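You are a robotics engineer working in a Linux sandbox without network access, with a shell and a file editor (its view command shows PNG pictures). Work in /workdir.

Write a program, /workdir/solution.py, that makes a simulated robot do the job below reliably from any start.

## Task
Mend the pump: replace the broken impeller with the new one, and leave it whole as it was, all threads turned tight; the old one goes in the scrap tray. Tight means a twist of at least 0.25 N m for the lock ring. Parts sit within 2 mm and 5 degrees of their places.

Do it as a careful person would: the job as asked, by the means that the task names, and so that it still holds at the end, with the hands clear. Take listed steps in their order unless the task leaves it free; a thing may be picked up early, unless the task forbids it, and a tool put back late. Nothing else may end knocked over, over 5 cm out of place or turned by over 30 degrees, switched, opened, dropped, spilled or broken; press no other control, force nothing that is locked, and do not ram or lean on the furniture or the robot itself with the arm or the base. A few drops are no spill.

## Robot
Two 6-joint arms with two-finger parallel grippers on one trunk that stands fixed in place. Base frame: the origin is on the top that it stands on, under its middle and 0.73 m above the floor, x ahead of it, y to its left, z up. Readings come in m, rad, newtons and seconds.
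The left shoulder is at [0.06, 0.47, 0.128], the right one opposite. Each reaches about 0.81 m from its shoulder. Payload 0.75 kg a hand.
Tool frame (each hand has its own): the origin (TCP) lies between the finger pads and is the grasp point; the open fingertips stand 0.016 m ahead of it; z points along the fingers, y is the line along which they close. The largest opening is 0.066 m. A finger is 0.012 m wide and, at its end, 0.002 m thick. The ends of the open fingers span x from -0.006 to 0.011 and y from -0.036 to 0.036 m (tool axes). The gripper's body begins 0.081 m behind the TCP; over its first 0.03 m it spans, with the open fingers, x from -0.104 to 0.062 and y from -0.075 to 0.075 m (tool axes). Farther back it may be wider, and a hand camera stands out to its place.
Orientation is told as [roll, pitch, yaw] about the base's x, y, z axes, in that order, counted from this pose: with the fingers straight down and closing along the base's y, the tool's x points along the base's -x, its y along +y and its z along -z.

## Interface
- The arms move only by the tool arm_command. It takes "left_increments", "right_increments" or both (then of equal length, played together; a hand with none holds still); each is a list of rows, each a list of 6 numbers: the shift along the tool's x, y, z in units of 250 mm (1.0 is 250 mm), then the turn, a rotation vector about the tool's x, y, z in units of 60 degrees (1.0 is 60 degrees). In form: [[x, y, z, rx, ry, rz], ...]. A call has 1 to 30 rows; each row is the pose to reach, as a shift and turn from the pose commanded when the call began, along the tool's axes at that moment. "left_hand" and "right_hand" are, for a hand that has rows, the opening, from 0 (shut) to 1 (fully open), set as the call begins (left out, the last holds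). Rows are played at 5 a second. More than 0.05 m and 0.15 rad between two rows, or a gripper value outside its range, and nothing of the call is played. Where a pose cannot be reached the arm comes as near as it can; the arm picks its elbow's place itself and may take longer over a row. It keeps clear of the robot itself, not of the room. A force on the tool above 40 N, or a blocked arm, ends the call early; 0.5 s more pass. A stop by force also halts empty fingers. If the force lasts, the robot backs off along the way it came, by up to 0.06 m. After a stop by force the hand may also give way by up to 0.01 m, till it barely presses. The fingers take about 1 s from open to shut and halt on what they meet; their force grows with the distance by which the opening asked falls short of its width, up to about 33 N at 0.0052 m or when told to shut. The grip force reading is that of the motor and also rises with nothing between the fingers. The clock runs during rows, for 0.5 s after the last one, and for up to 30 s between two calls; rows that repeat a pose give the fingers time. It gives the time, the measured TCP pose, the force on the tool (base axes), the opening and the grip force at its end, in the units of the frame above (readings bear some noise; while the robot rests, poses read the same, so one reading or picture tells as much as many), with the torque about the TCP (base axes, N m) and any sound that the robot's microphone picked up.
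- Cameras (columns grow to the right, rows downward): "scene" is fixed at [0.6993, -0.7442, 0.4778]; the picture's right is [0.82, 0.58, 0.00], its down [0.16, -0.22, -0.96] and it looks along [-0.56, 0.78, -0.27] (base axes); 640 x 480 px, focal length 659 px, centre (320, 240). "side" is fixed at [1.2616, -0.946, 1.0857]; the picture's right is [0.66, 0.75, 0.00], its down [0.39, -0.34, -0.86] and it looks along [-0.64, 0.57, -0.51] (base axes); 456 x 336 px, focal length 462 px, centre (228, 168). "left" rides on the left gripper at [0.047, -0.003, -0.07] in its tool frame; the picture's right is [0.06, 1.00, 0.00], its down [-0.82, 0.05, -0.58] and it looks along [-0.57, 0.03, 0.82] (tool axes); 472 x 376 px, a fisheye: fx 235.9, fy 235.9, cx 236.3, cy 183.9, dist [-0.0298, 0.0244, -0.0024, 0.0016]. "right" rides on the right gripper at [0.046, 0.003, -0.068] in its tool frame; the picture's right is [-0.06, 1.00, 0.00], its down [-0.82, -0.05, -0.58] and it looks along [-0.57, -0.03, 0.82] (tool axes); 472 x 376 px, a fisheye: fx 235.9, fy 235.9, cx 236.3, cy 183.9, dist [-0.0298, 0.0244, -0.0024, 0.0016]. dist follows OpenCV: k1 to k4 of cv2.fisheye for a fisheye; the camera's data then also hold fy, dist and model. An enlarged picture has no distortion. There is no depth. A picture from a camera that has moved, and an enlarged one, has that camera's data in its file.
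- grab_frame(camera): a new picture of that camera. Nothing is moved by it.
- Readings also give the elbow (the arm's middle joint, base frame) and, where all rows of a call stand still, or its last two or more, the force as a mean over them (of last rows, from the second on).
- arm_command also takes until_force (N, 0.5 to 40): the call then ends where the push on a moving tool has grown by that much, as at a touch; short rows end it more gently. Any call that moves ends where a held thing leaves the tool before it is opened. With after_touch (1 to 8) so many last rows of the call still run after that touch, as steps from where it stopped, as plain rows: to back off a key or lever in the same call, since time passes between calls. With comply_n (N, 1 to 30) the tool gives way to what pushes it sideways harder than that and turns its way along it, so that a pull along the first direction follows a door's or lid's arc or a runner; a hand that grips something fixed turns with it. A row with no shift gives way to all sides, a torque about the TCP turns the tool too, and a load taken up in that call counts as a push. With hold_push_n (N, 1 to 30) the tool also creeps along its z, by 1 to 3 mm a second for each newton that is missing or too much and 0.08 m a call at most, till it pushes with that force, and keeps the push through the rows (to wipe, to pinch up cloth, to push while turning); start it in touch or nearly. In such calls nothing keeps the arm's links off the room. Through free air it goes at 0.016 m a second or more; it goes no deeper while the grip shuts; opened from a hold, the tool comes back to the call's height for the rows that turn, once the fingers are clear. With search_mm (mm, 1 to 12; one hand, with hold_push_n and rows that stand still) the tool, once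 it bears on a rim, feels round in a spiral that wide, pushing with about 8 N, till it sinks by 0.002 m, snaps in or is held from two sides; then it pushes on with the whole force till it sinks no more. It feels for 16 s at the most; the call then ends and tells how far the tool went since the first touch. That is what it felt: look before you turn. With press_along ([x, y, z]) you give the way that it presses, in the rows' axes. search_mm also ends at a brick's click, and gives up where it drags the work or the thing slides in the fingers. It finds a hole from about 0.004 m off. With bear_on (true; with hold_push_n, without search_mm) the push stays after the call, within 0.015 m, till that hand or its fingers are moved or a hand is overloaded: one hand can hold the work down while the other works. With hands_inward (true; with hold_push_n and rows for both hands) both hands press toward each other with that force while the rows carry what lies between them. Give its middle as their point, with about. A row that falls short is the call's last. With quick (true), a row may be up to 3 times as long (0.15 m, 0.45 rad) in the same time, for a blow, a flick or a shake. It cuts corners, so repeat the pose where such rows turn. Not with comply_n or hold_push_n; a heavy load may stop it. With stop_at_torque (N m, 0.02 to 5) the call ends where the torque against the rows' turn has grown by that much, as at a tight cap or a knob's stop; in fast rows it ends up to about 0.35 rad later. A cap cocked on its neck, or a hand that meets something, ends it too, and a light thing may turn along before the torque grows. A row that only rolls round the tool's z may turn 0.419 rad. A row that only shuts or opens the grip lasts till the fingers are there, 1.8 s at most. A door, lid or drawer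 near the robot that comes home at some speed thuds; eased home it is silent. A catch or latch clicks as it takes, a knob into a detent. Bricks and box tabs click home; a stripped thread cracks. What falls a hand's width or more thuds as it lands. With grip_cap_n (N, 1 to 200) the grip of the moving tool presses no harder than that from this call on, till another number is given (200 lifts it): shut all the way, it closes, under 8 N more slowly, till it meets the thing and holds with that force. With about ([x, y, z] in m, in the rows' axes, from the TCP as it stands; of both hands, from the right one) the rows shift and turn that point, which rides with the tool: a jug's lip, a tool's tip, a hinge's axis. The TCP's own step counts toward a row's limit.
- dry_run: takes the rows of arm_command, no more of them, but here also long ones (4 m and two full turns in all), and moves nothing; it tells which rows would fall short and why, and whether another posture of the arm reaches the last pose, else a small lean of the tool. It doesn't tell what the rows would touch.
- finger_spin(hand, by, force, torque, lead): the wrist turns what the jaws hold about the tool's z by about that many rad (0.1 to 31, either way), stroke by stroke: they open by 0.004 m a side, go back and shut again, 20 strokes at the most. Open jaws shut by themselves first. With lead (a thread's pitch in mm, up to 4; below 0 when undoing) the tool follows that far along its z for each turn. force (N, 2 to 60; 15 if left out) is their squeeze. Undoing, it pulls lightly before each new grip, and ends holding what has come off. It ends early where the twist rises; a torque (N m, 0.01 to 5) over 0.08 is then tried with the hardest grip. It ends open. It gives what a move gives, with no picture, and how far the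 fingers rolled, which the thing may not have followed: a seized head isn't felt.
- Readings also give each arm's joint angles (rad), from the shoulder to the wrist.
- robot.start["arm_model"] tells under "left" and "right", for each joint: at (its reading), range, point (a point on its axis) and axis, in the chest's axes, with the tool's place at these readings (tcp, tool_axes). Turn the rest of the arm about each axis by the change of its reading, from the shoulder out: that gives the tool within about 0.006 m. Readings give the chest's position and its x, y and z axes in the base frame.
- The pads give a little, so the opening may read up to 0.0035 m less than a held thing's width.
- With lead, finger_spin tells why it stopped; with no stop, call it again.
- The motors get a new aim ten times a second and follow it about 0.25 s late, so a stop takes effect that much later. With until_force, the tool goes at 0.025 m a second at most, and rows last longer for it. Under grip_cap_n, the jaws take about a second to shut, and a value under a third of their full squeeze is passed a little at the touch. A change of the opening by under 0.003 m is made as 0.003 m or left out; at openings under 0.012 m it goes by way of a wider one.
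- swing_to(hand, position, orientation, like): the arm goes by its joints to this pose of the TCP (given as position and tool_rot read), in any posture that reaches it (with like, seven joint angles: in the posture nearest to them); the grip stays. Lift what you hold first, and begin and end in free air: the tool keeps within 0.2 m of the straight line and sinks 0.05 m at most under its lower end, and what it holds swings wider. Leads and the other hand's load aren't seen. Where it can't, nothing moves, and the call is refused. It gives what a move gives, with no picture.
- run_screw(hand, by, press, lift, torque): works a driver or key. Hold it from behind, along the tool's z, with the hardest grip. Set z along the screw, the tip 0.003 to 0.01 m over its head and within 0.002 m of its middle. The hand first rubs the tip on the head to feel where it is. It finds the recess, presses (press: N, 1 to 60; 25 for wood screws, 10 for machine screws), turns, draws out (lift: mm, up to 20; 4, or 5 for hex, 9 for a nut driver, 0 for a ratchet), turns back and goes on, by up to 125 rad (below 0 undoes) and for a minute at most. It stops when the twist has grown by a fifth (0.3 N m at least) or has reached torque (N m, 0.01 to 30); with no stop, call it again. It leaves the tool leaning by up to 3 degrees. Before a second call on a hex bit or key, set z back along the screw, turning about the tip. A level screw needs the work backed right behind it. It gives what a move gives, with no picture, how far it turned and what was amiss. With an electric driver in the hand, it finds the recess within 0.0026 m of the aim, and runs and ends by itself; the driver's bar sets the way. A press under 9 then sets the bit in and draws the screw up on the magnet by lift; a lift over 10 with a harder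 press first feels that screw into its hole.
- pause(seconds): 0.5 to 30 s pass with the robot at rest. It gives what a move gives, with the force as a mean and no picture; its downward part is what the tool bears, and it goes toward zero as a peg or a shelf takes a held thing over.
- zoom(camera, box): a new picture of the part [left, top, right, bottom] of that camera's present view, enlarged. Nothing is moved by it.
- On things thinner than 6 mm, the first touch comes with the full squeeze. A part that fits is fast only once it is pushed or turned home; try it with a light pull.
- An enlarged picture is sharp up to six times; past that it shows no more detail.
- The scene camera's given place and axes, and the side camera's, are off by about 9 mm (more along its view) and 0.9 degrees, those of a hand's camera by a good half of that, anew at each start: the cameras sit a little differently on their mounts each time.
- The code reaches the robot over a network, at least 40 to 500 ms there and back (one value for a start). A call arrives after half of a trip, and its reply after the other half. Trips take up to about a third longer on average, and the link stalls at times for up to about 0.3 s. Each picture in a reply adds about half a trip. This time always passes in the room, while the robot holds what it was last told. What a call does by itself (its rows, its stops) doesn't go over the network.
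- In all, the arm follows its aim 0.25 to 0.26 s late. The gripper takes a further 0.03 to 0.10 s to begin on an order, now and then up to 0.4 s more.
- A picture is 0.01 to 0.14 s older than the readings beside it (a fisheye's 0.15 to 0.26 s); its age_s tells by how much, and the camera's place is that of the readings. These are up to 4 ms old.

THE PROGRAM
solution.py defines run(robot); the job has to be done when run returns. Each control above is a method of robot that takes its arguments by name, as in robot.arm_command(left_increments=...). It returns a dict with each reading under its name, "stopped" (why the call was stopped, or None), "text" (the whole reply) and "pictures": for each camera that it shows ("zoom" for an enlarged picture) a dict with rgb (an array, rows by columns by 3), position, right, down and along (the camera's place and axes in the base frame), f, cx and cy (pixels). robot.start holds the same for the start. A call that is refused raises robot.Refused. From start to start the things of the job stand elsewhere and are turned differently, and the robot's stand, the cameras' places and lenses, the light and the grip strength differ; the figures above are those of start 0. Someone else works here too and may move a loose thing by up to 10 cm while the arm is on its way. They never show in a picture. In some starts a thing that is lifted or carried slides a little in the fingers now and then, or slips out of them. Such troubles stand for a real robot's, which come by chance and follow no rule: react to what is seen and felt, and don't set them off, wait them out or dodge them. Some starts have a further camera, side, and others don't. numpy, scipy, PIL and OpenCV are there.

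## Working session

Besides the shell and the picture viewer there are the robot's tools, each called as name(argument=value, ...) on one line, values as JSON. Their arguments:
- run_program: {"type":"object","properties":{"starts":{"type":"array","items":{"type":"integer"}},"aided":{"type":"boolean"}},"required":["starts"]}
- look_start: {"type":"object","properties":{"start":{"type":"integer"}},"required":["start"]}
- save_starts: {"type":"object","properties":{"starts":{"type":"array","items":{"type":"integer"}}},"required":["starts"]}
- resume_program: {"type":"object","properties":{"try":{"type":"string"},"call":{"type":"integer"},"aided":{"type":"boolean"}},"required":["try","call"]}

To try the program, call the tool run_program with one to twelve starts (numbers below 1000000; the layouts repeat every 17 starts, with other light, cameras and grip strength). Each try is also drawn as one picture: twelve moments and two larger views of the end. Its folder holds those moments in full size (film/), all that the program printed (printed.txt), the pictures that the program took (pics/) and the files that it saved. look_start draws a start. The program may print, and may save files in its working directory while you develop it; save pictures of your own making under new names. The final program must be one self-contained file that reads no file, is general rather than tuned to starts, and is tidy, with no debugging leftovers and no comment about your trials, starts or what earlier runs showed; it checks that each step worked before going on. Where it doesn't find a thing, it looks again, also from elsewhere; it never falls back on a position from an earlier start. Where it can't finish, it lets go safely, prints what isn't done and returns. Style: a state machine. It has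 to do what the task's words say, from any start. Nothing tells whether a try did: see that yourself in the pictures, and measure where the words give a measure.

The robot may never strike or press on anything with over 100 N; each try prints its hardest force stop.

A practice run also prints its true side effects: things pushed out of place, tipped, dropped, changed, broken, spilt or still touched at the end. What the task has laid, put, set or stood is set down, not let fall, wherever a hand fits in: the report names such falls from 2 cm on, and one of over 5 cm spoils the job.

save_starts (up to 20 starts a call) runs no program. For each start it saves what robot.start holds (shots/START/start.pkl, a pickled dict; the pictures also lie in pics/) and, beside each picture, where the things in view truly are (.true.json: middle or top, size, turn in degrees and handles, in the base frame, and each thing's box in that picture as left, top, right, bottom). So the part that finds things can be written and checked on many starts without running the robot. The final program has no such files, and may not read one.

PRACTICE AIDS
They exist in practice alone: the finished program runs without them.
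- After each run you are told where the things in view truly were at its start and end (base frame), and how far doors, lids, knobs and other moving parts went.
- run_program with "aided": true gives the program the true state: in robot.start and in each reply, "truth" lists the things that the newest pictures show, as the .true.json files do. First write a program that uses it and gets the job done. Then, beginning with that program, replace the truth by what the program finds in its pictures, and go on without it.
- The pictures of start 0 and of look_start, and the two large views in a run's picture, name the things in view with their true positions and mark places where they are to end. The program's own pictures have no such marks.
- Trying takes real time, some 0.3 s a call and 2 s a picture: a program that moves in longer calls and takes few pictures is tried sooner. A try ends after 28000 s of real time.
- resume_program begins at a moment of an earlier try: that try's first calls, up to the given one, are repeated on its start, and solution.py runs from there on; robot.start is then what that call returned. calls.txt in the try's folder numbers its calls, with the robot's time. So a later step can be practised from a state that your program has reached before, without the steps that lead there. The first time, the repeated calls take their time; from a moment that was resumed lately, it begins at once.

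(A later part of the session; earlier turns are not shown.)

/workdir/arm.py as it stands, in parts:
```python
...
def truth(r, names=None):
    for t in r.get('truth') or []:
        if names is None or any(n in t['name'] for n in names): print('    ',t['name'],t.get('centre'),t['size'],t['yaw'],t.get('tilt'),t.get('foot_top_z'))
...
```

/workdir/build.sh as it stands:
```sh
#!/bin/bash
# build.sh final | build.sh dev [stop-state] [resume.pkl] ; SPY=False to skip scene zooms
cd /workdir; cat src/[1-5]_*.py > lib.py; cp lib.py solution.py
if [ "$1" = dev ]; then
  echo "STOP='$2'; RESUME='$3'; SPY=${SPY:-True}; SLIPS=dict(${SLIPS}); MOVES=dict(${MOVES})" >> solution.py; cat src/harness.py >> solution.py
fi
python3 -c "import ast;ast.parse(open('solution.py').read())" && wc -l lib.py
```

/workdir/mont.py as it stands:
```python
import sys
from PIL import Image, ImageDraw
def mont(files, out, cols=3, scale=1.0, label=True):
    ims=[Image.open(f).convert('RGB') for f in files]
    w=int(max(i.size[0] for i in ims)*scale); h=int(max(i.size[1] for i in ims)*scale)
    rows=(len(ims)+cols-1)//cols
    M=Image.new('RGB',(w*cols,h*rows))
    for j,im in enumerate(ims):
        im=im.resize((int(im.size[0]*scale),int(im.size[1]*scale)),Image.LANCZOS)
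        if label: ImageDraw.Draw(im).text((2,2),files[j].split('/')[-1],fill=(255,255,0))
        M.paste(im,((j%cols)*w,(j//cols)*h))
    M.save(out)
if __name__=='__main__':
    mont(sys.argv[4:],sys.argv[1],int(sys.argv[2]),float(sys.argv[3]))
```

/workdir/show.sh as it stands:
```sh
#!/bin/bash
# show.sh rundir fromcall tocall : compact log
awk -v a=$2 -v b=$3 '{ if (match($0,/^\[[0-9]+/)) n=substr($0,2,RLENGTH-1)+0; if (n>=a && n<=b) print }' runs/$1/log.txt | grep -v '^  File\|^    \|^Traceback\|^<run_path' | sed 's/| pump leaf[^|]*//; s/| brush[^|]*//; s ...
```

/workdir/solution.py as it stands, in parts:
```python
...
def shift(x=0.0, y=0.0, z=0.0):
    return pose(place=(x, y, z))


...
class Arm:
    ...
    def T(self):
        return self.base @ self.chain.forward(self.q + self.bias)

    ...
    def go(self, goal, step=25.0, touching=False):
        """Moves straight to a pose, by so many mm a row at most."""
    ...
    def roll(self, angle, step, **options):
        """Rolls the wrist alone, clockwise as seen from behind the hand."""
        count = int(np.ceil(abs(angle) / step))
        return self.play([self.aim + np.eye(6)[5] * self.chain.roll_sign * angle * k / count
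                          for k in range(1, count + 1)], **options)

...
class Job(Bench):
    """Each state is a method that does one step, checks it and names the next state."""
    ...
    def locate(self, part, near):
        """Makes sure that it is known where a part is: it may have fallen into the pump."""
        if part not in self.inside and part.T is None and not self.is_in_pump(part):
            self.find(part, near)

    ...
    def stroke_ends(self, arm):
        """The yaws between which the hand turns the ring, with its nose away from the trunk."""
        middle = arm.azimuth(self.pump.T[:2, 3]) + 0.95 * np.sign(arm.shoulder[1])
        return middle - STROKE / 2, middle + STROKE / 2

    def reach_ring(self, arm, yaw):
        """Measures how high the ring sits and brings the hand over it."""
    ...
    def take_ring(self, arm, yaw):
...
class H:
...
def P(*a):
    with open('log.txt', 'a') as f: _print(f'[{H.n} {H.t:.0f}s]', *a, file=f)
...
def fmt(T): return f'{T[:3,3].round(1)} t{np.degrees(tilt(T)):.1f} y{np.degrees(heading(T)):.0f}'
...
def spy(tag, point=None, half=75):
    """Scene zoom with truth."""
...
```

```bash
cd /workdir && for s in 30 42 49 35 37; do echo "## $s"; grep -n "=====\|>>>\|INJECT\|STOP\|TRUTH" runs/036_start$s/log.txt | sed 's/| pump leaf.*//; s/| new impel[^|]*//' | cut -c1-220 | awk '/INJECT slip lock/{f=1} f{print; if(++n>16) exit}'; done
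```

```text
## 30
54:[113 237s] INJECT slip lock ring [130.8  54.  120.3] t0.2 y73
55:[114 239s] >>> open_top: the lock ring slipped out of the fingers (injected)
67:[115 239s]    TRUTH trouble body [135.  50.] 90.0 | pump cove [  0   0 105] t0 | slip ring [ 0  1 91] t0 | lock ring [ 0  0 89] t0 | inlet str [  0   0 133] t0 
68:[116 242s] ===== open_top cpu 25
79:[129 272s] STOP stopped in row 11 (left hand): the held thing left the tool; the commanded pose is now the measured one
80:[129 272s] >>> open_top: the lock ring slipped out of the fingers
93:[130 272s]    TRUTH trouble body [150.  37.] 125.0 | pump cove [  1   3 109] t6 | slip ring [ 1  1 95] t6 | lock ring [ 0  0 89] t0 | inlet str [  3   6 137] t6 
94:[132 278s] ===== open_top cpu 29
100:[140 297s] >>> open_top: the pump is not where it was
118:[147 311s] ===== open_top cpu 39
129:[163 352s]    TRUTH off body [148.  35.] -53.0 | pump cove [  0   0 105] t0 | slip ring [ 0  0 91] t0 | lock ring [ 0  0 89] t0 | inlet str [  0   0 133] t0 
131:[164 352s]    TRUTH stroke body [148.  35.] -53.0 | pump cove [  0   0 105] t0 | slip ring [ 0  0 91] t0 | lock ring [ 0  0 89] t0 | inlet str [  0   0 133] t0 
134:[172 364s] >>> open_top: the pump is not where it was
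152:[180 383s] ===== open_top cpu 51
163:[198 428s]    TRUTH off body [143.  32.] 148.0 | pump cove [  1  -1 105] t0 | slip ring [ 2 -1 91] t0 | lock ring [ 0  0 89] t0 | inlet str [  1  -1 133] t0 
165:[199 428s]    TRUTH stroke body [143.  32.] 148.0 | pump cove [  1  -1 105] t0 | slip ring [ 2 -1 91] t0 | lock ring [ 0  0 89] t0 | inlet str [  1  -1 133] t0 
168:[207 440s] >>> open_top: the pump is not where it was
## 42
53:[115 230s] INJECT slip lock ring [177.4  45.9 103.7] t0.8 y72
54:[116 232s] >>> open_top: the lock ring slipped out of the fingers (injected)
66:[117 232s]    TRUTH trouble body [185.  50.] 90.0 | pump cove [  0   0 105] t0 | slip ring [ 0  0 91] t0 | lock ring [ 0  0 89] t0 | inlet str [  0   0 133] t0 
67:[118 236s] ===== open_top cpu 16
79:[135 269s] STOP stopped in row 8 (left hand): the held thing left the tool; the commanded pose is now the measured one
80:[135 269s] >>> open_top: the lock ring slipped out of the fingers
93:[136 269s]    TRUTH trouble body [198.  28.] 103.0 | pump cove [  1   1 107] t2 | slip ring [ 1  0 92] t2 | lock ring [ 0  0 89] t0 | inlet str [  2   1 134] t2 
94:[138 276s] ===== open_top cpu 18
103:[153 313s] STOP stopped in row 9 (left hand): the held thing left the tool; the commanded pose is now the measured one
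104:[153 313s] >>> open_top: the lock ring slipped out of the fingers
117:[154 313s]    TRUTH trouble body [217.  13.] 124.0 | pump cove [  0   3 106] t3 | slip ring [ 0  2 92] t3 | lock ring [ 0  0 89] t0 | inlet str [ -1   4 134] t3 
118:[156 319s] ===== open_top cpu 23
124:[164 337s] >>> open_top: the pump is not where it was
142:[171 352s] ===== open_top cpu 33
150:[184 387s] STOP stopped in row 9 (left hand): the held thing left the tool; the commanded pose is now the measured one
151:[184 387s] >>> open_top: the lock ring slipped out of the fingers
164:[185 387s]    TRUTH trouble body [236.   0.] 132.0 | pump cove [  3   2 108] t8 | slip ring [ 1  1 94] t8 | lock ring [ 0  0 89] t0 | inlet str [  7   4 136] t8 
## 49
53:[110 198s] INJECT slip lock ring [128.   48.7 104.6] t0.7 y71
54:[111 199s] >>> open_top: the lock ring slipped out of the fingers (injected)
66:[112 199s]    TRUTH trouble body [135.  50.] 90.0 | pump cove [  0   0 105] t0 | slip ring [ 0 -1 91] t0 | lock ring [ 0  0 89] t0 | inlet str [  0   0 133] t0 
67:[113 203s] ===== open_top cpu 24
78:[129 232s] STOP stopped in row 9 (left hand): the held thing left the tool; the commanded pose is now the measured one
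79:[129 232s] >>> open_top: the lock ring slipped out of the fingers
92:[130 232s]    TRUTH trouble body [158.  41.] 130.0 | pump cove [  0  -1 105] t1 | slip ring [ 0 -2 91] t1 | lock ring [ 0  0 89] t0 | inlet str [  0  -1 133] t1 
93:[132 238s] ===== open_top cpu 29
99:[140 255s] >>> open_top: the pump is not where it was
117:[147 267s] ===== open_top cpu 39
128:[162 300s]    TRUTH off body [158.  41.] 130.0 | wear plat [ 0 -1 80] t0 | sealing r [ 0 -1 81] t0 | pump cove [  0  -1 105] t0 | lock ring [  1  -3 102] t0 | inlet str [  0  -1 133] t0 
132:[180 341s]    TRUTH released body [158.  41.] 130.0 | wear plat [ 0 -1 80] t0 | sealing r [ 0 -1 81] t0 | pump cove [ 13 138  21] t0 | lock ring [ 13 136  15] t0 | inlet str [ 13 138  49] t0 | broken im [ 0 -1 56] t0
134:[181 341s] ===== remove_plate cpu 46
141:[192 360s] INJECT slip wear plate [150.7  40.5  90.6] t0.5 y39
142:[193 361s] >>> remove_plate: the wear plate slipped out of the fingers (injected)
154:[194 361s]    TRUTH trouble body [158.  41.] 130.0 | wear plat [ 0  0 80] t0 | sealing r [ 0  0 81] t0 | pump cove [ 13 138  21] t0 | lock ring [ 13 136  15] t0 | inlet str [ 13 138  49] t0 | broken im [ 0 -1 56] t0 
155:[196 366s] ===== remove_plate cpu 48
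## 35
53:[111 183s] INJECT slip lock ring [180.6   4.8 109.2] t0.5 y72
54:[112 184s] >>> open_top: the lock ring slipped out of the fingers (injected)
66:[113 184s]    TRUTH trouble body [185.   0.] 90.0 | pump cove [  0  -2 105] t0 | lock ring [ 0 -1 82] t0 | inlet str [  0  -2 133] t0 
67:[114 188s] ===== open_top cpu 23
79:[129 214s]    TRUTH stroke body [185.   0.] 90.0 | pump cove [  0  -1 105] t0 | slip ring [ 0  0 91] t0 | lock ring [-1  0 83] t2 | inlet str [  0  -1 133] t0 
84:[144 236s]    TRUTH stroke body [185.   0.] 90.0 | pump cove [  0   0 105] t0 | slip ring [ 1  0 91] t0 | lock ring [ 0  0 82] t1 | inlet str [  0   0 133] t0 
91:[161 262s]    TRUTH off body [185.   2.] 90.0 | wear plat [ 0 -1 80] t0 | sealing r [ 0 -1 81] t0 | pump cove [  0  -2 105] t0 | lock ring [ 1 -3 99] t1 | inlet str [  0  -2 133] t0 
95:[179 300s]    TRUTH released body [185.   2.] 90.0 | pump cove [ -8 129  21] t0 | lock ring [ -8 127  15] t0 | inlet str [ -8 129  49] t0 
97:[180 300s] ===== remove_plate cpu 34
105:[195 321s] INJECT slip wear plate [181.8   2.1  77.8] t0.5 y-0
106:[196 322s] >>> remove_plate: the wear plate slipped out of the fingers (injected)
118:[197 322s]    TRUTH trouble body [185.   2.] 90.0 | wear plat [ 0 -1 80] t0 | sealing r [ 0 -1 81] t0 | pump cove [ -8 129  21] t0 | lock ring [ -8 127  15] t0 | inlet str [ -8 129  49] t0 | broken im [ 0 -1 56] t0 
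119:[199 328s] ===== remove_plate cpu 36
131:[215 346s]    TRUTH picked body [185.   2.] 90.0 | wear plat [  0   0 106] t0 | sealing r [  0  -1 107] t0 | pump cove [ -8 129  21] t0 | lock ring [ -8 127  15] t0 | inlet str [ -8 129  49] t0 | broken im [ 0 -1 56]
134:[227 367s]    TRUTH released body [185.   2.] 90.0 | wear plat [-111   82   10] t0 | sealing r [-112   82   11] t0 | pump cove [ -8 129  21] t0 | lock ring [ -8 127  15] t0 | inlet str [ -8 129  49] t0 
136:[228 367s] ===== scrap_old cpu 38
143:[239 384s] INJECT slip old impeller [181.7   2.3  26.3] t0.3 y0
## 37
53:[115 224s] INJECT slip lock ring [126.   -7.4 115. ] t0.6 y71
54:[116 225s] >>> open_top: the lock ring slipped out of the fingers (injected)
66:[117 225s]    TRUTH trouble body [135.   0.] 90.0 | pump cove [ -1   0 105] t0 | slip ring [ 0  0 91] t0 | lock ring [ 0  0 89] t0 | inlet str [ -1   0 133] t0 
67:[118 229s] ===== open_top cpu 18
78:[136 266s] STOP stopped in row 11 (left hand): the held thing left the tool; the commanded pose is now the measured one
79:[136 266s] >>> open_top: the lock ring slipped out of the fingers
92:[137 266s]    TRUTH trouble body [164.   0.] 143.0 | pump cove [  2   2 108] t7 | slip ring [ 0  1 93] t7 | lock ring [ 0  0 89] t0 | inlet str [  5   4 136] t7 
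93:[139 272s] ===== open_top cpu 22
99:[147 291s] >>> open_top: the pump is not where it was
117:[154 305s] ===== open_top cpu 31
128:[170 342s]    TRUTH off body [164.   0.] 143.0 | wear plat [ 0  0 80] t0 | sealing r [ 0  0 81] t0 | pump cove [  0   0 105] t0 | slip ring [ 0  0 91] t0 | lock ring [  0   0 100] t1 | inlet str [  0   0 133] t0 
132:[188 387s]    TRUTH released body [164.   0.] 143.0 | wear plat [ 0  0 80] t0 | sealing r [ 0  0 81] t0 | pump cove [  7 131  21] t0 | slip ring [  8 131   7] t0 | lock ring [  8 130  15] t0 | inlet str [  7 131  49]
134:[189 387s] ===== remove_plate cpu 38
141:[200 408s] INJECT slip wear plate [152.9  -6.8  74.9] t0.4 y52
142:[201 409s] >>> remove_plate: the wear plate slipped out of the fingers (injected)
154:[202 409s]    TRUTH trouble body [164.   0.] 143.0 | wear plat [ 0 -1 80] t0 | sealing r [-1 -1 81] t0 | pump cove [  7 131  21] t0 | slip ring [  8 131   7] t0 | lock ring [  8 130  15] t0 | inlet str [  7 131  49] 
155:[204 416s] ===== remove_plate cpu 39
```

```bash
cd /workdir && ls runs/036_start27 | head -100; sed -n 130,160p runs/036_start27/calls.txt | cut -c1-300; ls runs/036_start27/pics | head
```

```text
calls.txt
colours.txt
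film
film.png
log.txt
m0010_1_identify.jpg
m0010_2_identify.jpg
m0010_3_identify.jpg
m0010_4_identify.jpg
m0017_5_identify.jpg
m0017_6_identify.jpg
m0017_7_identify.jpg
m0017_8_identify.jpg
m0032_10_identify.jpg
m0032_11_identify.jpg
m0032_12_identify.jpg
m0032_9_identify.jpg
m0035_13_see_pump.jpg
m0037_14_see_pump.jpg
m0039_15_see_pump.jpg
m0041_16_see_pump.jpg
m0043_17_see_pump.jpg
m0045_18_see_pump.jpg
m0047_19_see_pump.jpg
m0059_20_see_pump.jpg
m0059_21_inspect.jpg
m0061_22_see_pump.jpg
m0063_23_see_pump.jpg
m0071_24_see_pump.jpg
m0081_25_see_pump.jpg
m0097_26_see_pump.jpg
m0111_27_see_pump.jpg
m0125_28_see_pump.jpg
m0133_29_ring_comes_off.jpg
m0133_30_ring_comes_off.jpg
m0141_31_see_pump.jpg
m0141_32_inspect.jpg
m0143_33_see_pump.jpg
m0143_34_inspect.jpg
m0145_35_see_pump.jpg
m0147_36_see_pump.jpg
m0158_37_see_pump.jpg
m0160_38_see_pump.jpg
m0162_39_see_pump.jpg
m0163_40_see_pump.jpg
m0170_41_identify.jpg
m0170_42_identify.jpg
m0170_43_identify.jpg
m0170_44_identify.jpg
m0172_45_see_pump.jpg
m0172_46_inspect.jpg
m0174_47_see_pump.jpg
m0176_48_see_pump.jpg
m0190_49_see_pump.jpg
m0192_50_see_pump.jpg
m0194_51_see_pump.jpg
m0196_52_see_pump.jpg
m0197_53_see_pump.jpg
map57.png
pics
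printed.txt
s0074_stroke.jpg
s0090_stroke.jpg
s0104_stroke.jpg
s0118_stroke.jpg
s0134_off.jpg
s0138_trouble.jpg
s0153_trouble.jpg
s0185_trouble.jpg
solution.py
state_open_top_139.pkl
state_open_top_155.pkl
state_open_top_170.pkl
state_open_top_187.pkl
state_open_top_57.pkl
state_prepare_0.pkl
state_survey_4.pkl
130 236.6 s arm_command
131 238.0 s arm_command
132 240.6 s arm_command
133 240.7 s zoom
134 242.6 s zoom
135 245.3 s arm_command
136 247.2 s arm_command
137 248.3 s arm_command
138 248.4 s zoom
139 251.5 s arm_command
140 254.1 s arm_command
141 254.1 s zoom
142 257.1 s arm_command
143 257.2 s zoom
144 262.2 s arm_command
145 262.3 s zoom
146 265.6 s arm_command
147 265.6 s zoom
148 268.9 s arm_command
149 271.3 s arm_command
150 273.0 s arm_command
151 274.0 s arm_command
152 277.1 s arm_command
153 277.1 s zoom
154 278.4 s arm_command
155 282.4 s arm_command
156 283.8 s arm_command
157 288.4 s arm_command
158 288.5 s zoom
159 293.0 s arm_command
160 293.0 s zoom
000_left.json
000_left.png
000_right.json
000_right.png
000_scene.json
000_scene.png
000_side.json
000_side.png
004_zoom.json
004_zoom.png
```

```bash
cd /workdir && SLIPS="" ./build.sh dev "" /workdir/runs/036_start27/state_open_top_139.pkl && cat >> solution.py <<'EOF'

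def exp(self):
    arm = self.worker
    first = self.stroke_ends(arm)[0]
    self.reach_ring(arm, first)
    self.take_ring(arm, first)
    spy('taken')
    for k in range(12):
        arm.roll(-0.3, 0.1)
        P('roll', k, f'tq {arm.torque:.2f} w {arm.width:.1f}', fmt(arm.T), H.last['left_force'], H.last['left_moment'])
        spy('roll')
        P('     ring', H.truth['lock ring'])
        if abs(arm.torque) > 0.35: break
    raise Enough
Job.open_top = exp
EOF
```

```text
1536 lib.py
```

resume_program(try="036_start27", call=139, aided=true)

```text
start 27: the program crashed; ended at 259 s after 5 calls; force stops 0; side effects: none; picture: runs/037_start27/film.png
truly, at the start (base frame, m): new impeller middle [0.162, -0.207, 0.041], turned 111.0 degrees; pump cover middle [0.185, 0.0, 0.105], turned 90.0 degrees; slip ring middle [0.185, 0.0, 0.09], turned 90.0 degrees; lock ring middle [0.185, 0.0, 0.082], turned 90.0 degrees; inlet strainer middle [0.185, 0.0, 0.133], turned 90.0 degrees; scrap tray top [0.148, 0.263, 0.004], turned 79.0 degrees; pump body middle [0.185, 0.0, 0.038], turned 90.0 degrees; scrap tray middle [0.148, 0.263, 0.018], turned 79.0 degrees; pump parts board middle [0.107, -0.233, 0.019], turned 91.0 degrees
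truly, at the end (base frame, m): new impeller middle [0.162, -0.207, 0.041], turned 111.0 degrees; pump cover middle [0.185, -0.001, 0.105], turned 98.0 degrees; slip ring middle [0.185, 0.0, 0.091], turned 93.0 degrees; lock ring middle [0.185, 0.0, 0.089], turned -86.0 degrees; inlet strainer middle [0.185, -0.001, 0.133], turned 98.0 degrees; scrap tray top [0.148, 0.263, 0.004], turned 79.0 degrees; pump body middle [0.185, 0.0, 0.038], turned 90.0 degrees; scrap tray middle [0.148, 0.263, 0.018], turned 79.0 degrees; pump parts board middle [0.107, -0.233, 0.019], turned 91.0 degrees; pump leaflet middle [-0.203, -0.009, 0.133], turned 77.0 degrees
Traceback (most recent call last):
  File "solution.py", line 1673, in run
    try: job.run()
         ~~~~~~~^^
  File "solution.py", line 1231, in run
    state = getattr(self, state)()
  File "solution.py", line 1680, in exp
    self.reach_ring(arm, first)
    ~~~~~~~~~~~~~~~^^^^^^^^^^^^
  File "solution.py", line 1330, in reach_ring
    self.travel(arm, self.over_ring(yaw, 105))
                     ~~~~~~~~~~~~~~^^^^^^^^^^
  File "solution.py", line 1313, in over_ring
    return self.pose_of(self.ring) @ shift(z=height) @ self.ring.grip(yaw - heading(self.pump.T))
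           ~~~~~~~~~~~~~~~~~~~~~~~~^~~~~~~~~~~~~~~~~
ValueError: matmul: Input operand 0 does not have enough dimensions (has 0, gufunc core with signature (n?,k),(k,m?)->(n?,m?) requires 1)
```

```bash
cd /workdir && sed -i 's/^    first = self.stroke_ends(arm)\[0\]$/    self.locate(self.cover, self.pump.T[:2, 3]); first = self.stroke_ends(arm)[0]/' solution.py && tail -18 solution.py
```

```text
    try: job.run()
    except Enough: pass
    print('end', f'cpu {time.process_time():.0f}')

def exp(self):
    arm = self.worker
    self.locate(self.cover, self.pump.T[:2, 3]); first = self.stroke_ends(arm)[0]
    self.reach_ring(arm, first)
    self.take_ring(arm, first)
    spy('taken')
    for k in range(12):
        arm.roll(-0.3, 0.1)
        P('roll', k, f'tq {arm.torque:.2f} w {arm.width:.1f}', fmt(arm.T), H.last['left_force'], H.last['left_moment'])
        spy('roll')
        P('     ring', H.truth['lock ring'])
        if abs(arm.torque) > 0.35: break
    raise Enough
Job.open_top = exp
```

resume_program(try="036_start27", call=139, aided=true)

```text
start 27: the program ran to its end; ended at 275 s after 16 calls; force stops 0; side effects: dp lock is still touched; picture: runs/038_start27/film.png
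truly, at the start (base frame, m): new impeller middle [0.162, -0.207, 0.041], turned 111.0 degrees; pump cover middle [0.185, 0.0, 0.105], turned 90.0 degrees; slip ring middle [0.185, 0.0, 0.09], turned 90.0 degrees; lock ring middle [0.185, 0.0, 0.082], turned 90.0 degrees; inlet strainer middle [0.185, 0.0, 0.133], turned 90.0 degrees; scrap tray top [0.148, 0.263, 0.004], turned 79.0 degrees; pump body middle [0.185, 0.0, 0.038], turned 90.0 degrees; scrap tray middle [0.148, 0.263, 0.018], turned 79.0 degrees; pump parts board middle [0.107, -0.233, 0.019], turned 91.0 degrees
truly, at the end (base frame, m): new impeller middle [0.162, -0.207, 0.041], turned 111.0 degrees; pump cover middle [0.184, -0.001, 0.105], turned 100.0 degrees; slip ring middle [0.183, -0.001, 0.091], turned 95.0 degrees; lock ring middle [0.184, 0.0, 0.089], turned -82.0 degrees; inlet strainer middle [0.184, -0.001, 0.133], turned 100.0 degrees; scrap tray top [0.148, 0.263, 0.004], turned 79.0 degrees; pump body middle [0.184, 0.0, 0.038], turned 93.0 degrees; pump parts board middle [0.107, -0.233, 0.019], turned 91.0 degrees; scrap tray middle [0.148, 0.263, 0.018], turned 79.0 degrees; pump leaflet middle [-0.203, -0.009, 0.133], turned 77.0 degrees
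[155 275s] end cpu 4
```

```bash
cd /workdir && cat runs/038_start27/log.txt | cut -c1-260; ls runs/038_start27
```

```text
[0 0s] slips {}
[142 255s]   see_pump pump 0.58 d [-0.6 -1.   0.5  0.1  0.3  0.1] [199.1  12.    0.5] t0.3 y2
[142 255s]   inspect cover 0.72 d [ 0.2 -0.6 -0.4 -0.1  0.1  0. ] [199.7  11.2  84.1] t0.4 y2
[142 255s]   inspected cover (array([ 0.2, -0.6, -0.4]), np.float64(0.2))
[144 258s]   see_pump pump 0.57 d [ 0.1 -0.3  0.2  0.2  0.3  0. ] [199.3  11.9   0.2] t0.3 y2
[144 258s]   inspect lock ring 0.71 d [ 0.2  0.3  0.1 -1.1 -0.4  0. ] [199.9  11.8  74.4] t0.9 y2
[144 258s]   inspected lock ring (array([0.2, 0.3, 0.1]), np.float64(1.2))
[146 263s]   see_pump pump 0.69 d [-0.4  1.3  0.8  0.4  0.4 -0.1] [198.7  13.4   0.8] t0.6 y2
[148 266s]   see_pump pump 0.63 d [-0.  -0.6  0.6  0.6  0.5 -0.1] [198.6  13.2   0.6] t0.8 y2
[149 269s]   settled [-0.3  0.6  1. ]
[152 274s]   closed lock ring w 58.1 hold [-3.   0.  -0.1]
[153 274s]    TRUTH taken body [185.   0.] 90.0 | new impel [ -23 -207   41] t0 | pump cove [  0  -1 105] t0 | slip ring [ 0  0 91] t0 | lock ring [ 0  0 89] t0 | inlet str [  0  -1 133] t0 | pump leaf [-388   -9  133] t0
[154 275s] roll 0 tq -1.04 w 58.3 [199.1  11.2 100.1] t179.8 y-109 [0.5, 1.9, 4.2] [-0.16, -0.09, -1.03]
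[155 275s]    TRUTH roll body [184.   0.] 93.0 | new impel [ -22 -207   41] t0 | pump cove [  0  -1 105] t0 | slip ring [-1 -1 91] t0 | lock ring [ 0  0 89] t0 | inlet str [  0  -1 133] t0 | pump leaf [-387   -9  133] t0
[155 275s]      ring {'name': 'lock ring', 'centre': [0.184, 0.0, 0.089], 'size': [0.06, 0.06, 0.03], 'yaw': -82.0, 'tilt': 0, 'foot_top_z': [0.074, 0.104]}
[155 275s] >>> end cpu 4
calls.txt
colours.txt
film
film.png
log.txt
m0142_1_see_pump.jpg
m0142_2_inspect.jpg
m0144_3_see_pump.jpg
m0144_4_inspect.jpg
m0146_5_see_pump.jpg
m0148_6_see_pump.jpg
pics
printed.txt
s0153_taken.jpg
s0155_roll.jpg
solution.py
```

```bash
cd /workdir && SLIPS="" ./build.sh dev "" /workdir/runs/036_start27/state_open_top_139.pkl && cat >> solution.py <<'EOF'

def exp(self):
    arm = self.worker
    self.locate(self.cover, self.pump.T[:2, 3]); first = self.stroke_ends(arm)[0]
    self.reach_ring(arm, first - -1.2)
    self.take_ring(arm, first + 1.2)
    spy('taken')
    def say(tag):
        P(tag, f'tq {arm.torque:.2f} w {arm.width:.1f}', fmt(arm.T), H.last['left_force'], H.last['left_moment'])
        spy('roll'); P('     ring', H.truth['lock ring'])
    start = arm.T
    for z in (3, 6, 9):
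        arm.go(shift(z=z) @ start, 3, touching=True); say(f'lift {z}')
    if H.truth['lock ring']['centre'][2] > 0.093 and H.truth['pump body']['centre'][2] < 0.040: raise Enough
    arm.go(start, 3, touching=True); say('down')
    for k in range(3):
        arm.roll(0.35, 0.1); say(f'cw {k}')
    for k in range(8):
        arm.roll(-0.3, 0.1); say(f'ccw {k}')
        if abs(arm.torque) > 0.35: break
    raise Enough
Job.open_top = exp
EOF
```

```text
1536 lib.py
```

resume_program(try="036_start27", call=139, aided=true)

```text
start 27: the program ran to its end; ended at 284 s after 23 calls; force stops 0; side effects: dp lock is still touched; picture: runs/039_start27/film.png
truly, at the start (base frame, m): new impeller middle [0.162, -0.207, 0.041], turned 111.0 degrees; pump cover middle [0.185, 0.0, 0.105], turned 90.0 degrees; slip ring middle [0.185, 0.0, 0.09], turned 90.0 degrees; lock ring middle [0.185, 0.0, 0.082], turned 90.0 degrees; inlet strainer middle [0.185, 0.0, 0.133], turned 90.0 degrees; scrap tray top [0.148, 0.263, 0.004], turned 79.0 degrees; pump body middle [0.185, 0.0, 0.038], turned 90.0 degrees; scrap tray middle [0.148, 0.263, 0.018], turned 79.0 degrees; pump parts board middle [0.107, -0.233, 0.019], turned 91.0 degrees
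truly, at the end (base frame, m): new impeller middle [0.162, -0.207, 0.041], turned 111.0 degrees; wear plate middle [0.185, 0.0, 0.08], turned 94.0 degrees; sealing ring middle [0.185, 0.0, 0.081], turned 95.0 degrees; pump cover middle [0.185, -0.001, 0.105], turned 98.0 degrees; lock ring middle [0.184, -0.001, 0.098], turned -86.0 degrees; inlet strainer middle [0.185, -0.001, 0.133], turned 98.0 degrees; scrap tray top [0.148, 0.263, 0.004], turned 79.0 degrees; pump body middle [0.185, 0.0, 0.038], turned 90.0 degrees; pump parts board middle [0.107, -0.233, 0.019], turned 91.0 degrees; scrap tray middle [0.148, 0.263, 0.018], turned 79.0 degrees; pump leaflet middle [-0.203, -0.009, 0.133], turned 77.0 degrees
[162 283s] end cpu 6
```

```bash
cd /workdir && cat runs/039_start27/log.txt | sed 's/| new impel[^|]*//; s/| pump leaf.*//' | cut -c1-220 | tail -50
```

```text
[0 0s] slips {}
[142 255s]   see_pump pump 0.60 d [-0.5 -1.1  0.6  0.1  0.3  0.3] [199.3  12.    0.6] t0.3 y2
[142 255s]   inspect cover 0.75 d [ 0.2 -0.4 -0.3 -0.  -0.1  0. ] [199.9  11.4  84.3] t0.2 y2
[142 255s]   inspected cover (array([ 0.2, -0.4, -0.3]), np.float64(0.1))
[144 258s]   see_pump pump 0.57 d [-0.  -0.3  0.2  0.2  0.3 -0.1] [199.2  11.8   0.2] t0.3 y2
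[144 258s]   inspect lock ring 0.67 d [ 0.2  0.3  0.1 -1.2 -0.4  0. ] [199.8  11.7  74.3] t1.0 y2
[144 258s]   inspected lock ring (array([0.2, 0.3, 0.1]), np.float64(1.3))
[146 262s]   see_pump pump 0.64 d [-0.1  0.7  0.8  0.5  0.3  0.1] [199.2  12.8   0.8] t0.5 y2
[148 266s]   see_pump pump 0.56 d [-0.1 -0.4  0.5  0.5  0.5 -0.7] [198.8  12.5   0.5] t0.8 y2
[150 270s]   settled [ 0.4 -0.3 -0.9]
[153 276s]   settled [ 0.8  0.2 -0.8]
[155 278s]   closed lock ring w 58.0 hold [-2.8 -0.  -0.8]
[156 278s]    TRUTH taken body [185.   0.] 90.0 | pump cove [  0  -1 105] t0 | slip ring [ 0  0 91] t0 | lock ring [ 0  0 90] t0 | inlet str [  0  -1 133] t0 
[157 280s] lift 3 tq 0.00 w 58.0 [199.1  10.5 102.5] t179.2 y-53 [-0.2, 1.8, -4.4] [-0.15, 0.01, 0.02]
[158 280s]    TRUTH roll body [185.   0.] 90.0 | wear plat [ 0  0 80] t0 | pump cove [  0  -1 105] t0 | slip ring [ 0  0 91] t0 | lock ring [-1 -1 92] t0 | inlet str [  0  -1 133] t0 
[158 280s]      ring {'name': 'lock ring', 'centre': [0.184, -0.001, 0.092], 'size': [0.06, 0.06, 0.03], 'yaw': -86.0, 'tilt': 0, 'foot_top_z': [0.077, 0.108]}
[159 282s] lift 6 tq 0.01 w 58.0 [199.2  10.3 106.2] t179.2 y-53 [0.8, -1.7, -3.3] [-0.16, -0.02, 0.03]
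[160 282s]    TRUTH roll body [185.   0.] 90.0 | wear plat [ 0  0 80] t0 | sealing r [ 0  0 81] t0 | pump cove [  0  -1 105] t0 | slip ring [ 0  0 91] t0 | lock ring [-1 -1 96] t0 | inlet str [  0  -1 133] t0 
[160 282s]      ring {'name': 'lock ring', 'centre': [0.184, -0.001, 0.096], 'size': [0.06, 0.06, 0.03], 'yaw': -86.0, 'tilt': 0, 'foot_top_z': [0.081, 0.111]}
[161 283s] lift 9 tq 0.02 w 58.0 [199.2  10.2 108.5] t179.4 y-53 [2.8, -8.4, -1.7] [-0.09, -0.01, 0.03]
[162 283s]    TRUTH roll body [185.   0.] 90.0 | wear plat [ 0  0 80] t0 | sealing r [ 0  0 81] t0 | pump cove [  0  -1 105] t0 | slip ring [ 0  0 91] t0 | lock ring [-1 -1 98] t0 | inlet str [  0  -1 133] t0 
[162 283s]      ring {'name': 'lock ring', 'centre': [0.184, -0.001, 0.098], 'size': [0.06, 0.06, 0.03], 'yaw': -86.0, 'tilt': 0, 'foot_top_z': [0.083, 0.114]}
[162 283s] >>> end cpu 6
```

```bash
cd /workdir && ./show.sh 036_start49 225 275 230; ls runs/036_start49 | grep -E "^(m02[3-6]|s02[3-6]|state)"
```

```text
[228 419s] TRUTH released body [158. 41.] 130.0 | new impel [-116 -134 41] t0 | wear plat [ 35 235 10] t0 | sealing r [ 35 235 11] t0 | pump cove [ 13 138 21] t0 | lock ring [ 13 136 15] t0 | inlet str [ 13 138 49] t0
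[229 419s] see wear plate 0.93 d [-0.6 0.5 -0.6 -0. 0.2 0. ] [187.6 275.5 -0.6] t0.2 y40
[229 419s] ===== scrap_old cpu 52
[229 419s] plan old impeller ('left', (58.1), '[150.7 38. 90.3] t179.4 y-80', '[ 18.5 257. 70. ] t180.0 y-80')
[233 426s] see_pump pump 0.55 d [ 0.2 -0.3 0.5 -0.2 -0. -0.1] [150.6 40.2 0.5] t0.2 y40
[235 430s] see_pump pump 0.53 d [-0. 0.1 0.7 -0.1 -0.1 -0.1] [150.6 40.5 0.7] t0.2 y39
[236 432s] settled [-0.7 -0. -0.7]
[238 435s] see_pump pump 0.49 d [-0.1 0.1 0.9 -0.2 -0.3 0.1] [150.9 40.5 0.9] t0.4 y40
[240 439s] settled [-0.1 -0.5 1. ]
[242 441s] closed old impeller w 10.6 hold [1. 0. 2.1]
[244 445s] see_load old impeller 0.58 d [-0.7 0.1 -1.6 -0.6 -2.2 -0. ] [150.3 39.1 64.8] t2.4 y40
[245 445s] TRUTH picked body [158. 41.] 130.0 | new impel [-116 -134 41] t0 | pump cove [ 13 138 21] t0 | lock ring [ 13 136 15] t0 | inlet str [ 13 138 49] t0 | broken im [-1 -1 96] t1 
[246 447s] INJECT slip old impeller [150.4 39.9 77.7] t2.2 y39
[247 449s] >>> scrap_old: the old impeller slipped out of the fingers (injected)
[247 449s] Traceback (most recent call last):

[248 449s] TRUTH trouble body [158. 41.] 130.0 | new impel [-116 -134 41] t0 | wear plat [ 35 235 10] t0 | sealing r [ 35 235 11] t0 | pump cove [ 13 138 21] t0 | lock ring [ 13 136 15] t0 | inlet str [ 13 138 49] t0 | broken im [
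[250 453s] ===== scrap_old cpu 56
[252 455s] see_pump pump 0.47 d [ 0.2 -0.4 0.7 -0.2 0. -0.1] [150.6 40.2 0.7] t0.2 y40
[252 455s] inspect old impeller 0.18 d [-3.8 2.2 0.5 -0.3 -1. 0. ] [147.1 39.9 25.2] t1.0 y40
[252 455s] inspect old impeller 0.35 d [-5.1 3.9 -0.5 4.7 -4.6 0. ] [144.4 42.9 28.4] t6.4 y40
[252 455s] inspect old impeller 0.31 d [ -4.6 5.6 -1. -11.2 -1.8 -0. ] [147.3 38.5 36.2] t11.4 y39
[252 455s] inspect old impeller 0.38 d [1. 2.8 0.4 2.7 2.5 0. ] [148. 43.4 49.2] t3.7 y39
[254 461s] see_pump pump 0.51 d [ 0.2 -0.2 1. 0. 0.1 -0.3] [150.7 40.2 1. ] t0.1 y39
[254 461s] inspect old impeller 0.10 d [-0.7 -0.1 -0.2 -0. -0.2 -0. ] [150.5 39.8 24.9] t0.2 y39
[254 461s] inspect old impeller 0.30 d [-2.8 -0.9 0.4 4.1 -5.9 -0. ] [150. 40.8 29.7] t7.2 y39
[254 461s] inspect old impeller 0.38 d [-4.5 0.8 0.8 1.5 -1.9 0. ] [147. 39. 37.9] t2.5 y39
[254 461s] inspect old impeller 0.39 d [-5.6 1.7 -2.4 -4.3 -0.5 0. ] [146.7 36.6 46.7] t4.2 y39
[254 461s] inspected old impeller False
[256 466s] patches (125, 87, 54) [(156, 22, 0), (-56, -106, 0)]
[258 470s] patches (125, 87, 54) [(202, 26, 0), (178, -22, 0)]
[260 473s] patches (125, 87, 54) [(136, 4, 0), (88, -102, 0), (-42, -104, 0)]
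[262 477s] patches (125, 87, 54) [(162, 32, 0), (-56, -102, 0)]
[264 480s] patches (125, 87, 54) [(74, -122, 0), (74, -254, 0)]
[265 480s] identify old impeller 0.41 d [ 0.2 -2.7 -3.5 0.1 0.1 -0.5] [ 76.5 -151.2 7.9] t72.1 y135
[265 480s] identify old impeller 0.38 d [ 0.2 0.4 1.6 -0.1 -0. -4.8] [ 74. -150.6 9.9] t72.3 y108
[265 480s] identify old impeller 0.26 d [ 0.2 0.4 0.8 -0. 0. -4.2] [ 71.6 -151.8 8.4] t72.2 y86
[265 480s] identify old impeller 0.41 d [-0.4 -1.6 -3. -0.1 0.1 -0. ] [ 72.4 -122.7 -3.4] t0.1 y-0
[268 492s] see_pump pump 0.64 d [-0.7 3.9 1.6 1.3 3.4 -0.4] [145.6 45.8 2.8] t3.7 y39
[270 495s] see_pump pump 0.60 d [ 0.1 -1. -1.2 0.5 -0.4 -0.2] [146.2 45.4 1.7] t3.5 y39
[272 501s] see_pump pump 0.51 d [ 0.9 -0.9 0.8 -0.3 -0.4 -0.2] [147.6 44.1 2.4] t3.1 y38
[274 508s] see_pump pump 0.60 d [-0.6 0.7 0. 0.9 0.1 0.1] [146.9 46. 2.5] t3.7 y39
m0233_57_see_pump.jpg
m0235_58_see_pump.jpg
m0238_59_see_pump.jpg
m0244_60_see_load.jpg
m0252_61_see_pump.jpg
m0252_62_inspect.jpg
m0252_63_inspect.jpg
m0252_64_inspect.jpg
m0252_65_inspect.jpg
m0254_66_see_pump.jpg
m0254_67_inspect.jpg
m0254_68_inspect.jpg
m0254_69_inspect.jpg
m0254_70_inspect.jpg
m0265_71_identify.jpg
m0265_72_identify.jpg
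m0265_73_identify.jpg
m0265_74_identify.jpg
m0268_75_see_pump.jpg
s0245_picked.jpg
s0248_trouble.jpg
state_open_top_113.pkl
state_open_top_132.pkl
state_open_top_147.pkl
state_open_top_34.pkl
state_prepare_0.pkl
state_remove_plate_181.pkl
state_remove_plate_196.pkl
state_scrap_old_229.pkl
state_scrap_old_250.pkl
state_scrap_old_337.pkl
state_scrap_old_408.pkl
state_scrap_old_479.pkl
state_survey_4.pkl
```

```bash
cd /workdir && python3 mont.py /tmp/m.jpg 3 1 runs/036_start49/s0248_trouble.jpg runs/036_start49/m0252_61_see_pump.jpg runs/036_start49/m0252_65_inspect.jpg runs/036_start49/m0254_66_see_pump.jpg runs/036_start49/m0254_70_inspect.jpg runs/036_start49/pics/254_zoom.png; grep "TRUTH trouble" runs/036_start49/log.txt | tail -3 | cut -c200-400
```

```text
| inlet str [ 13 138  49] t0 | broken im [ 4  1 82] t31 | pump leaf [-407   -7  133] t0
| inlet str [ 13 138  49] t0 | broken im [ 4  1 81] t31 | pump leaf [-407   -7  133] t0
 | inlet str [ 13 138  49] t0 | broken im [ 4  1 81] t31 | pump leaf [-407   -7  133] t0Traceback (most recent call last):
  File "/workdir/mont.py", line 14, in <module>
    mont(sys.argv[4:],sys.argv[1],int(sys.argv[2]),float(sys.argv[3]))
    ~~~~^^^^^^^^^^^^^^^^^^^^^^^^^^^^^^^^^^^^^^^^^^^^^^^^^^^^^^^^^^^^^^
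  File "/workdir/mont.py", line 4, in mont
    ims=[Image.open(f).convert('RGB') for f in files]
         ~~~~~~~~~~^^^
    fp = builtins.open(filename, "rb")
FileNotFoundError: [Errno 2] No such file or directory: 'runs/036_start49/pics/254_zoom.png'
```

View /tmp/m.jpg

```text
The path /tmp/m.jpg does not exist. Please provide a valid path.
```

```bash
cd /workdir && ls runs/036_start49/pics | grep -i png | sed -n 40,60p | tr '\n' ' '; python3 mont.py /tmp/m.jpg 3 1 runs/036_start49/s0248_trouble.jpg runs/036_start49/m0252_61_see_pump.jpg runs/036_start49/m0252_65_inspect.jpg runs/036_start49/m0254_66_see_pump.jpg runs/036_start49/m0254_70_inspect.jpg runs/036_start49/m0254_67_inspect.jpg
```

```text
147_zoom.png 158_zoom.png 163_zoom.png 166_zoom.png 168_zoom.png 169_zoom.png 173_left.png 176_left.png 177_zoom.png 179_zoom.png 182_zoom.png 184_zoom.png 193_zoom.png 194_zoom.png 197_zoom.png 202_zoom.png 214_zoom.png 215_zoom.png 218_zoom.png 221_zoom.png 224_zoom.png 
```

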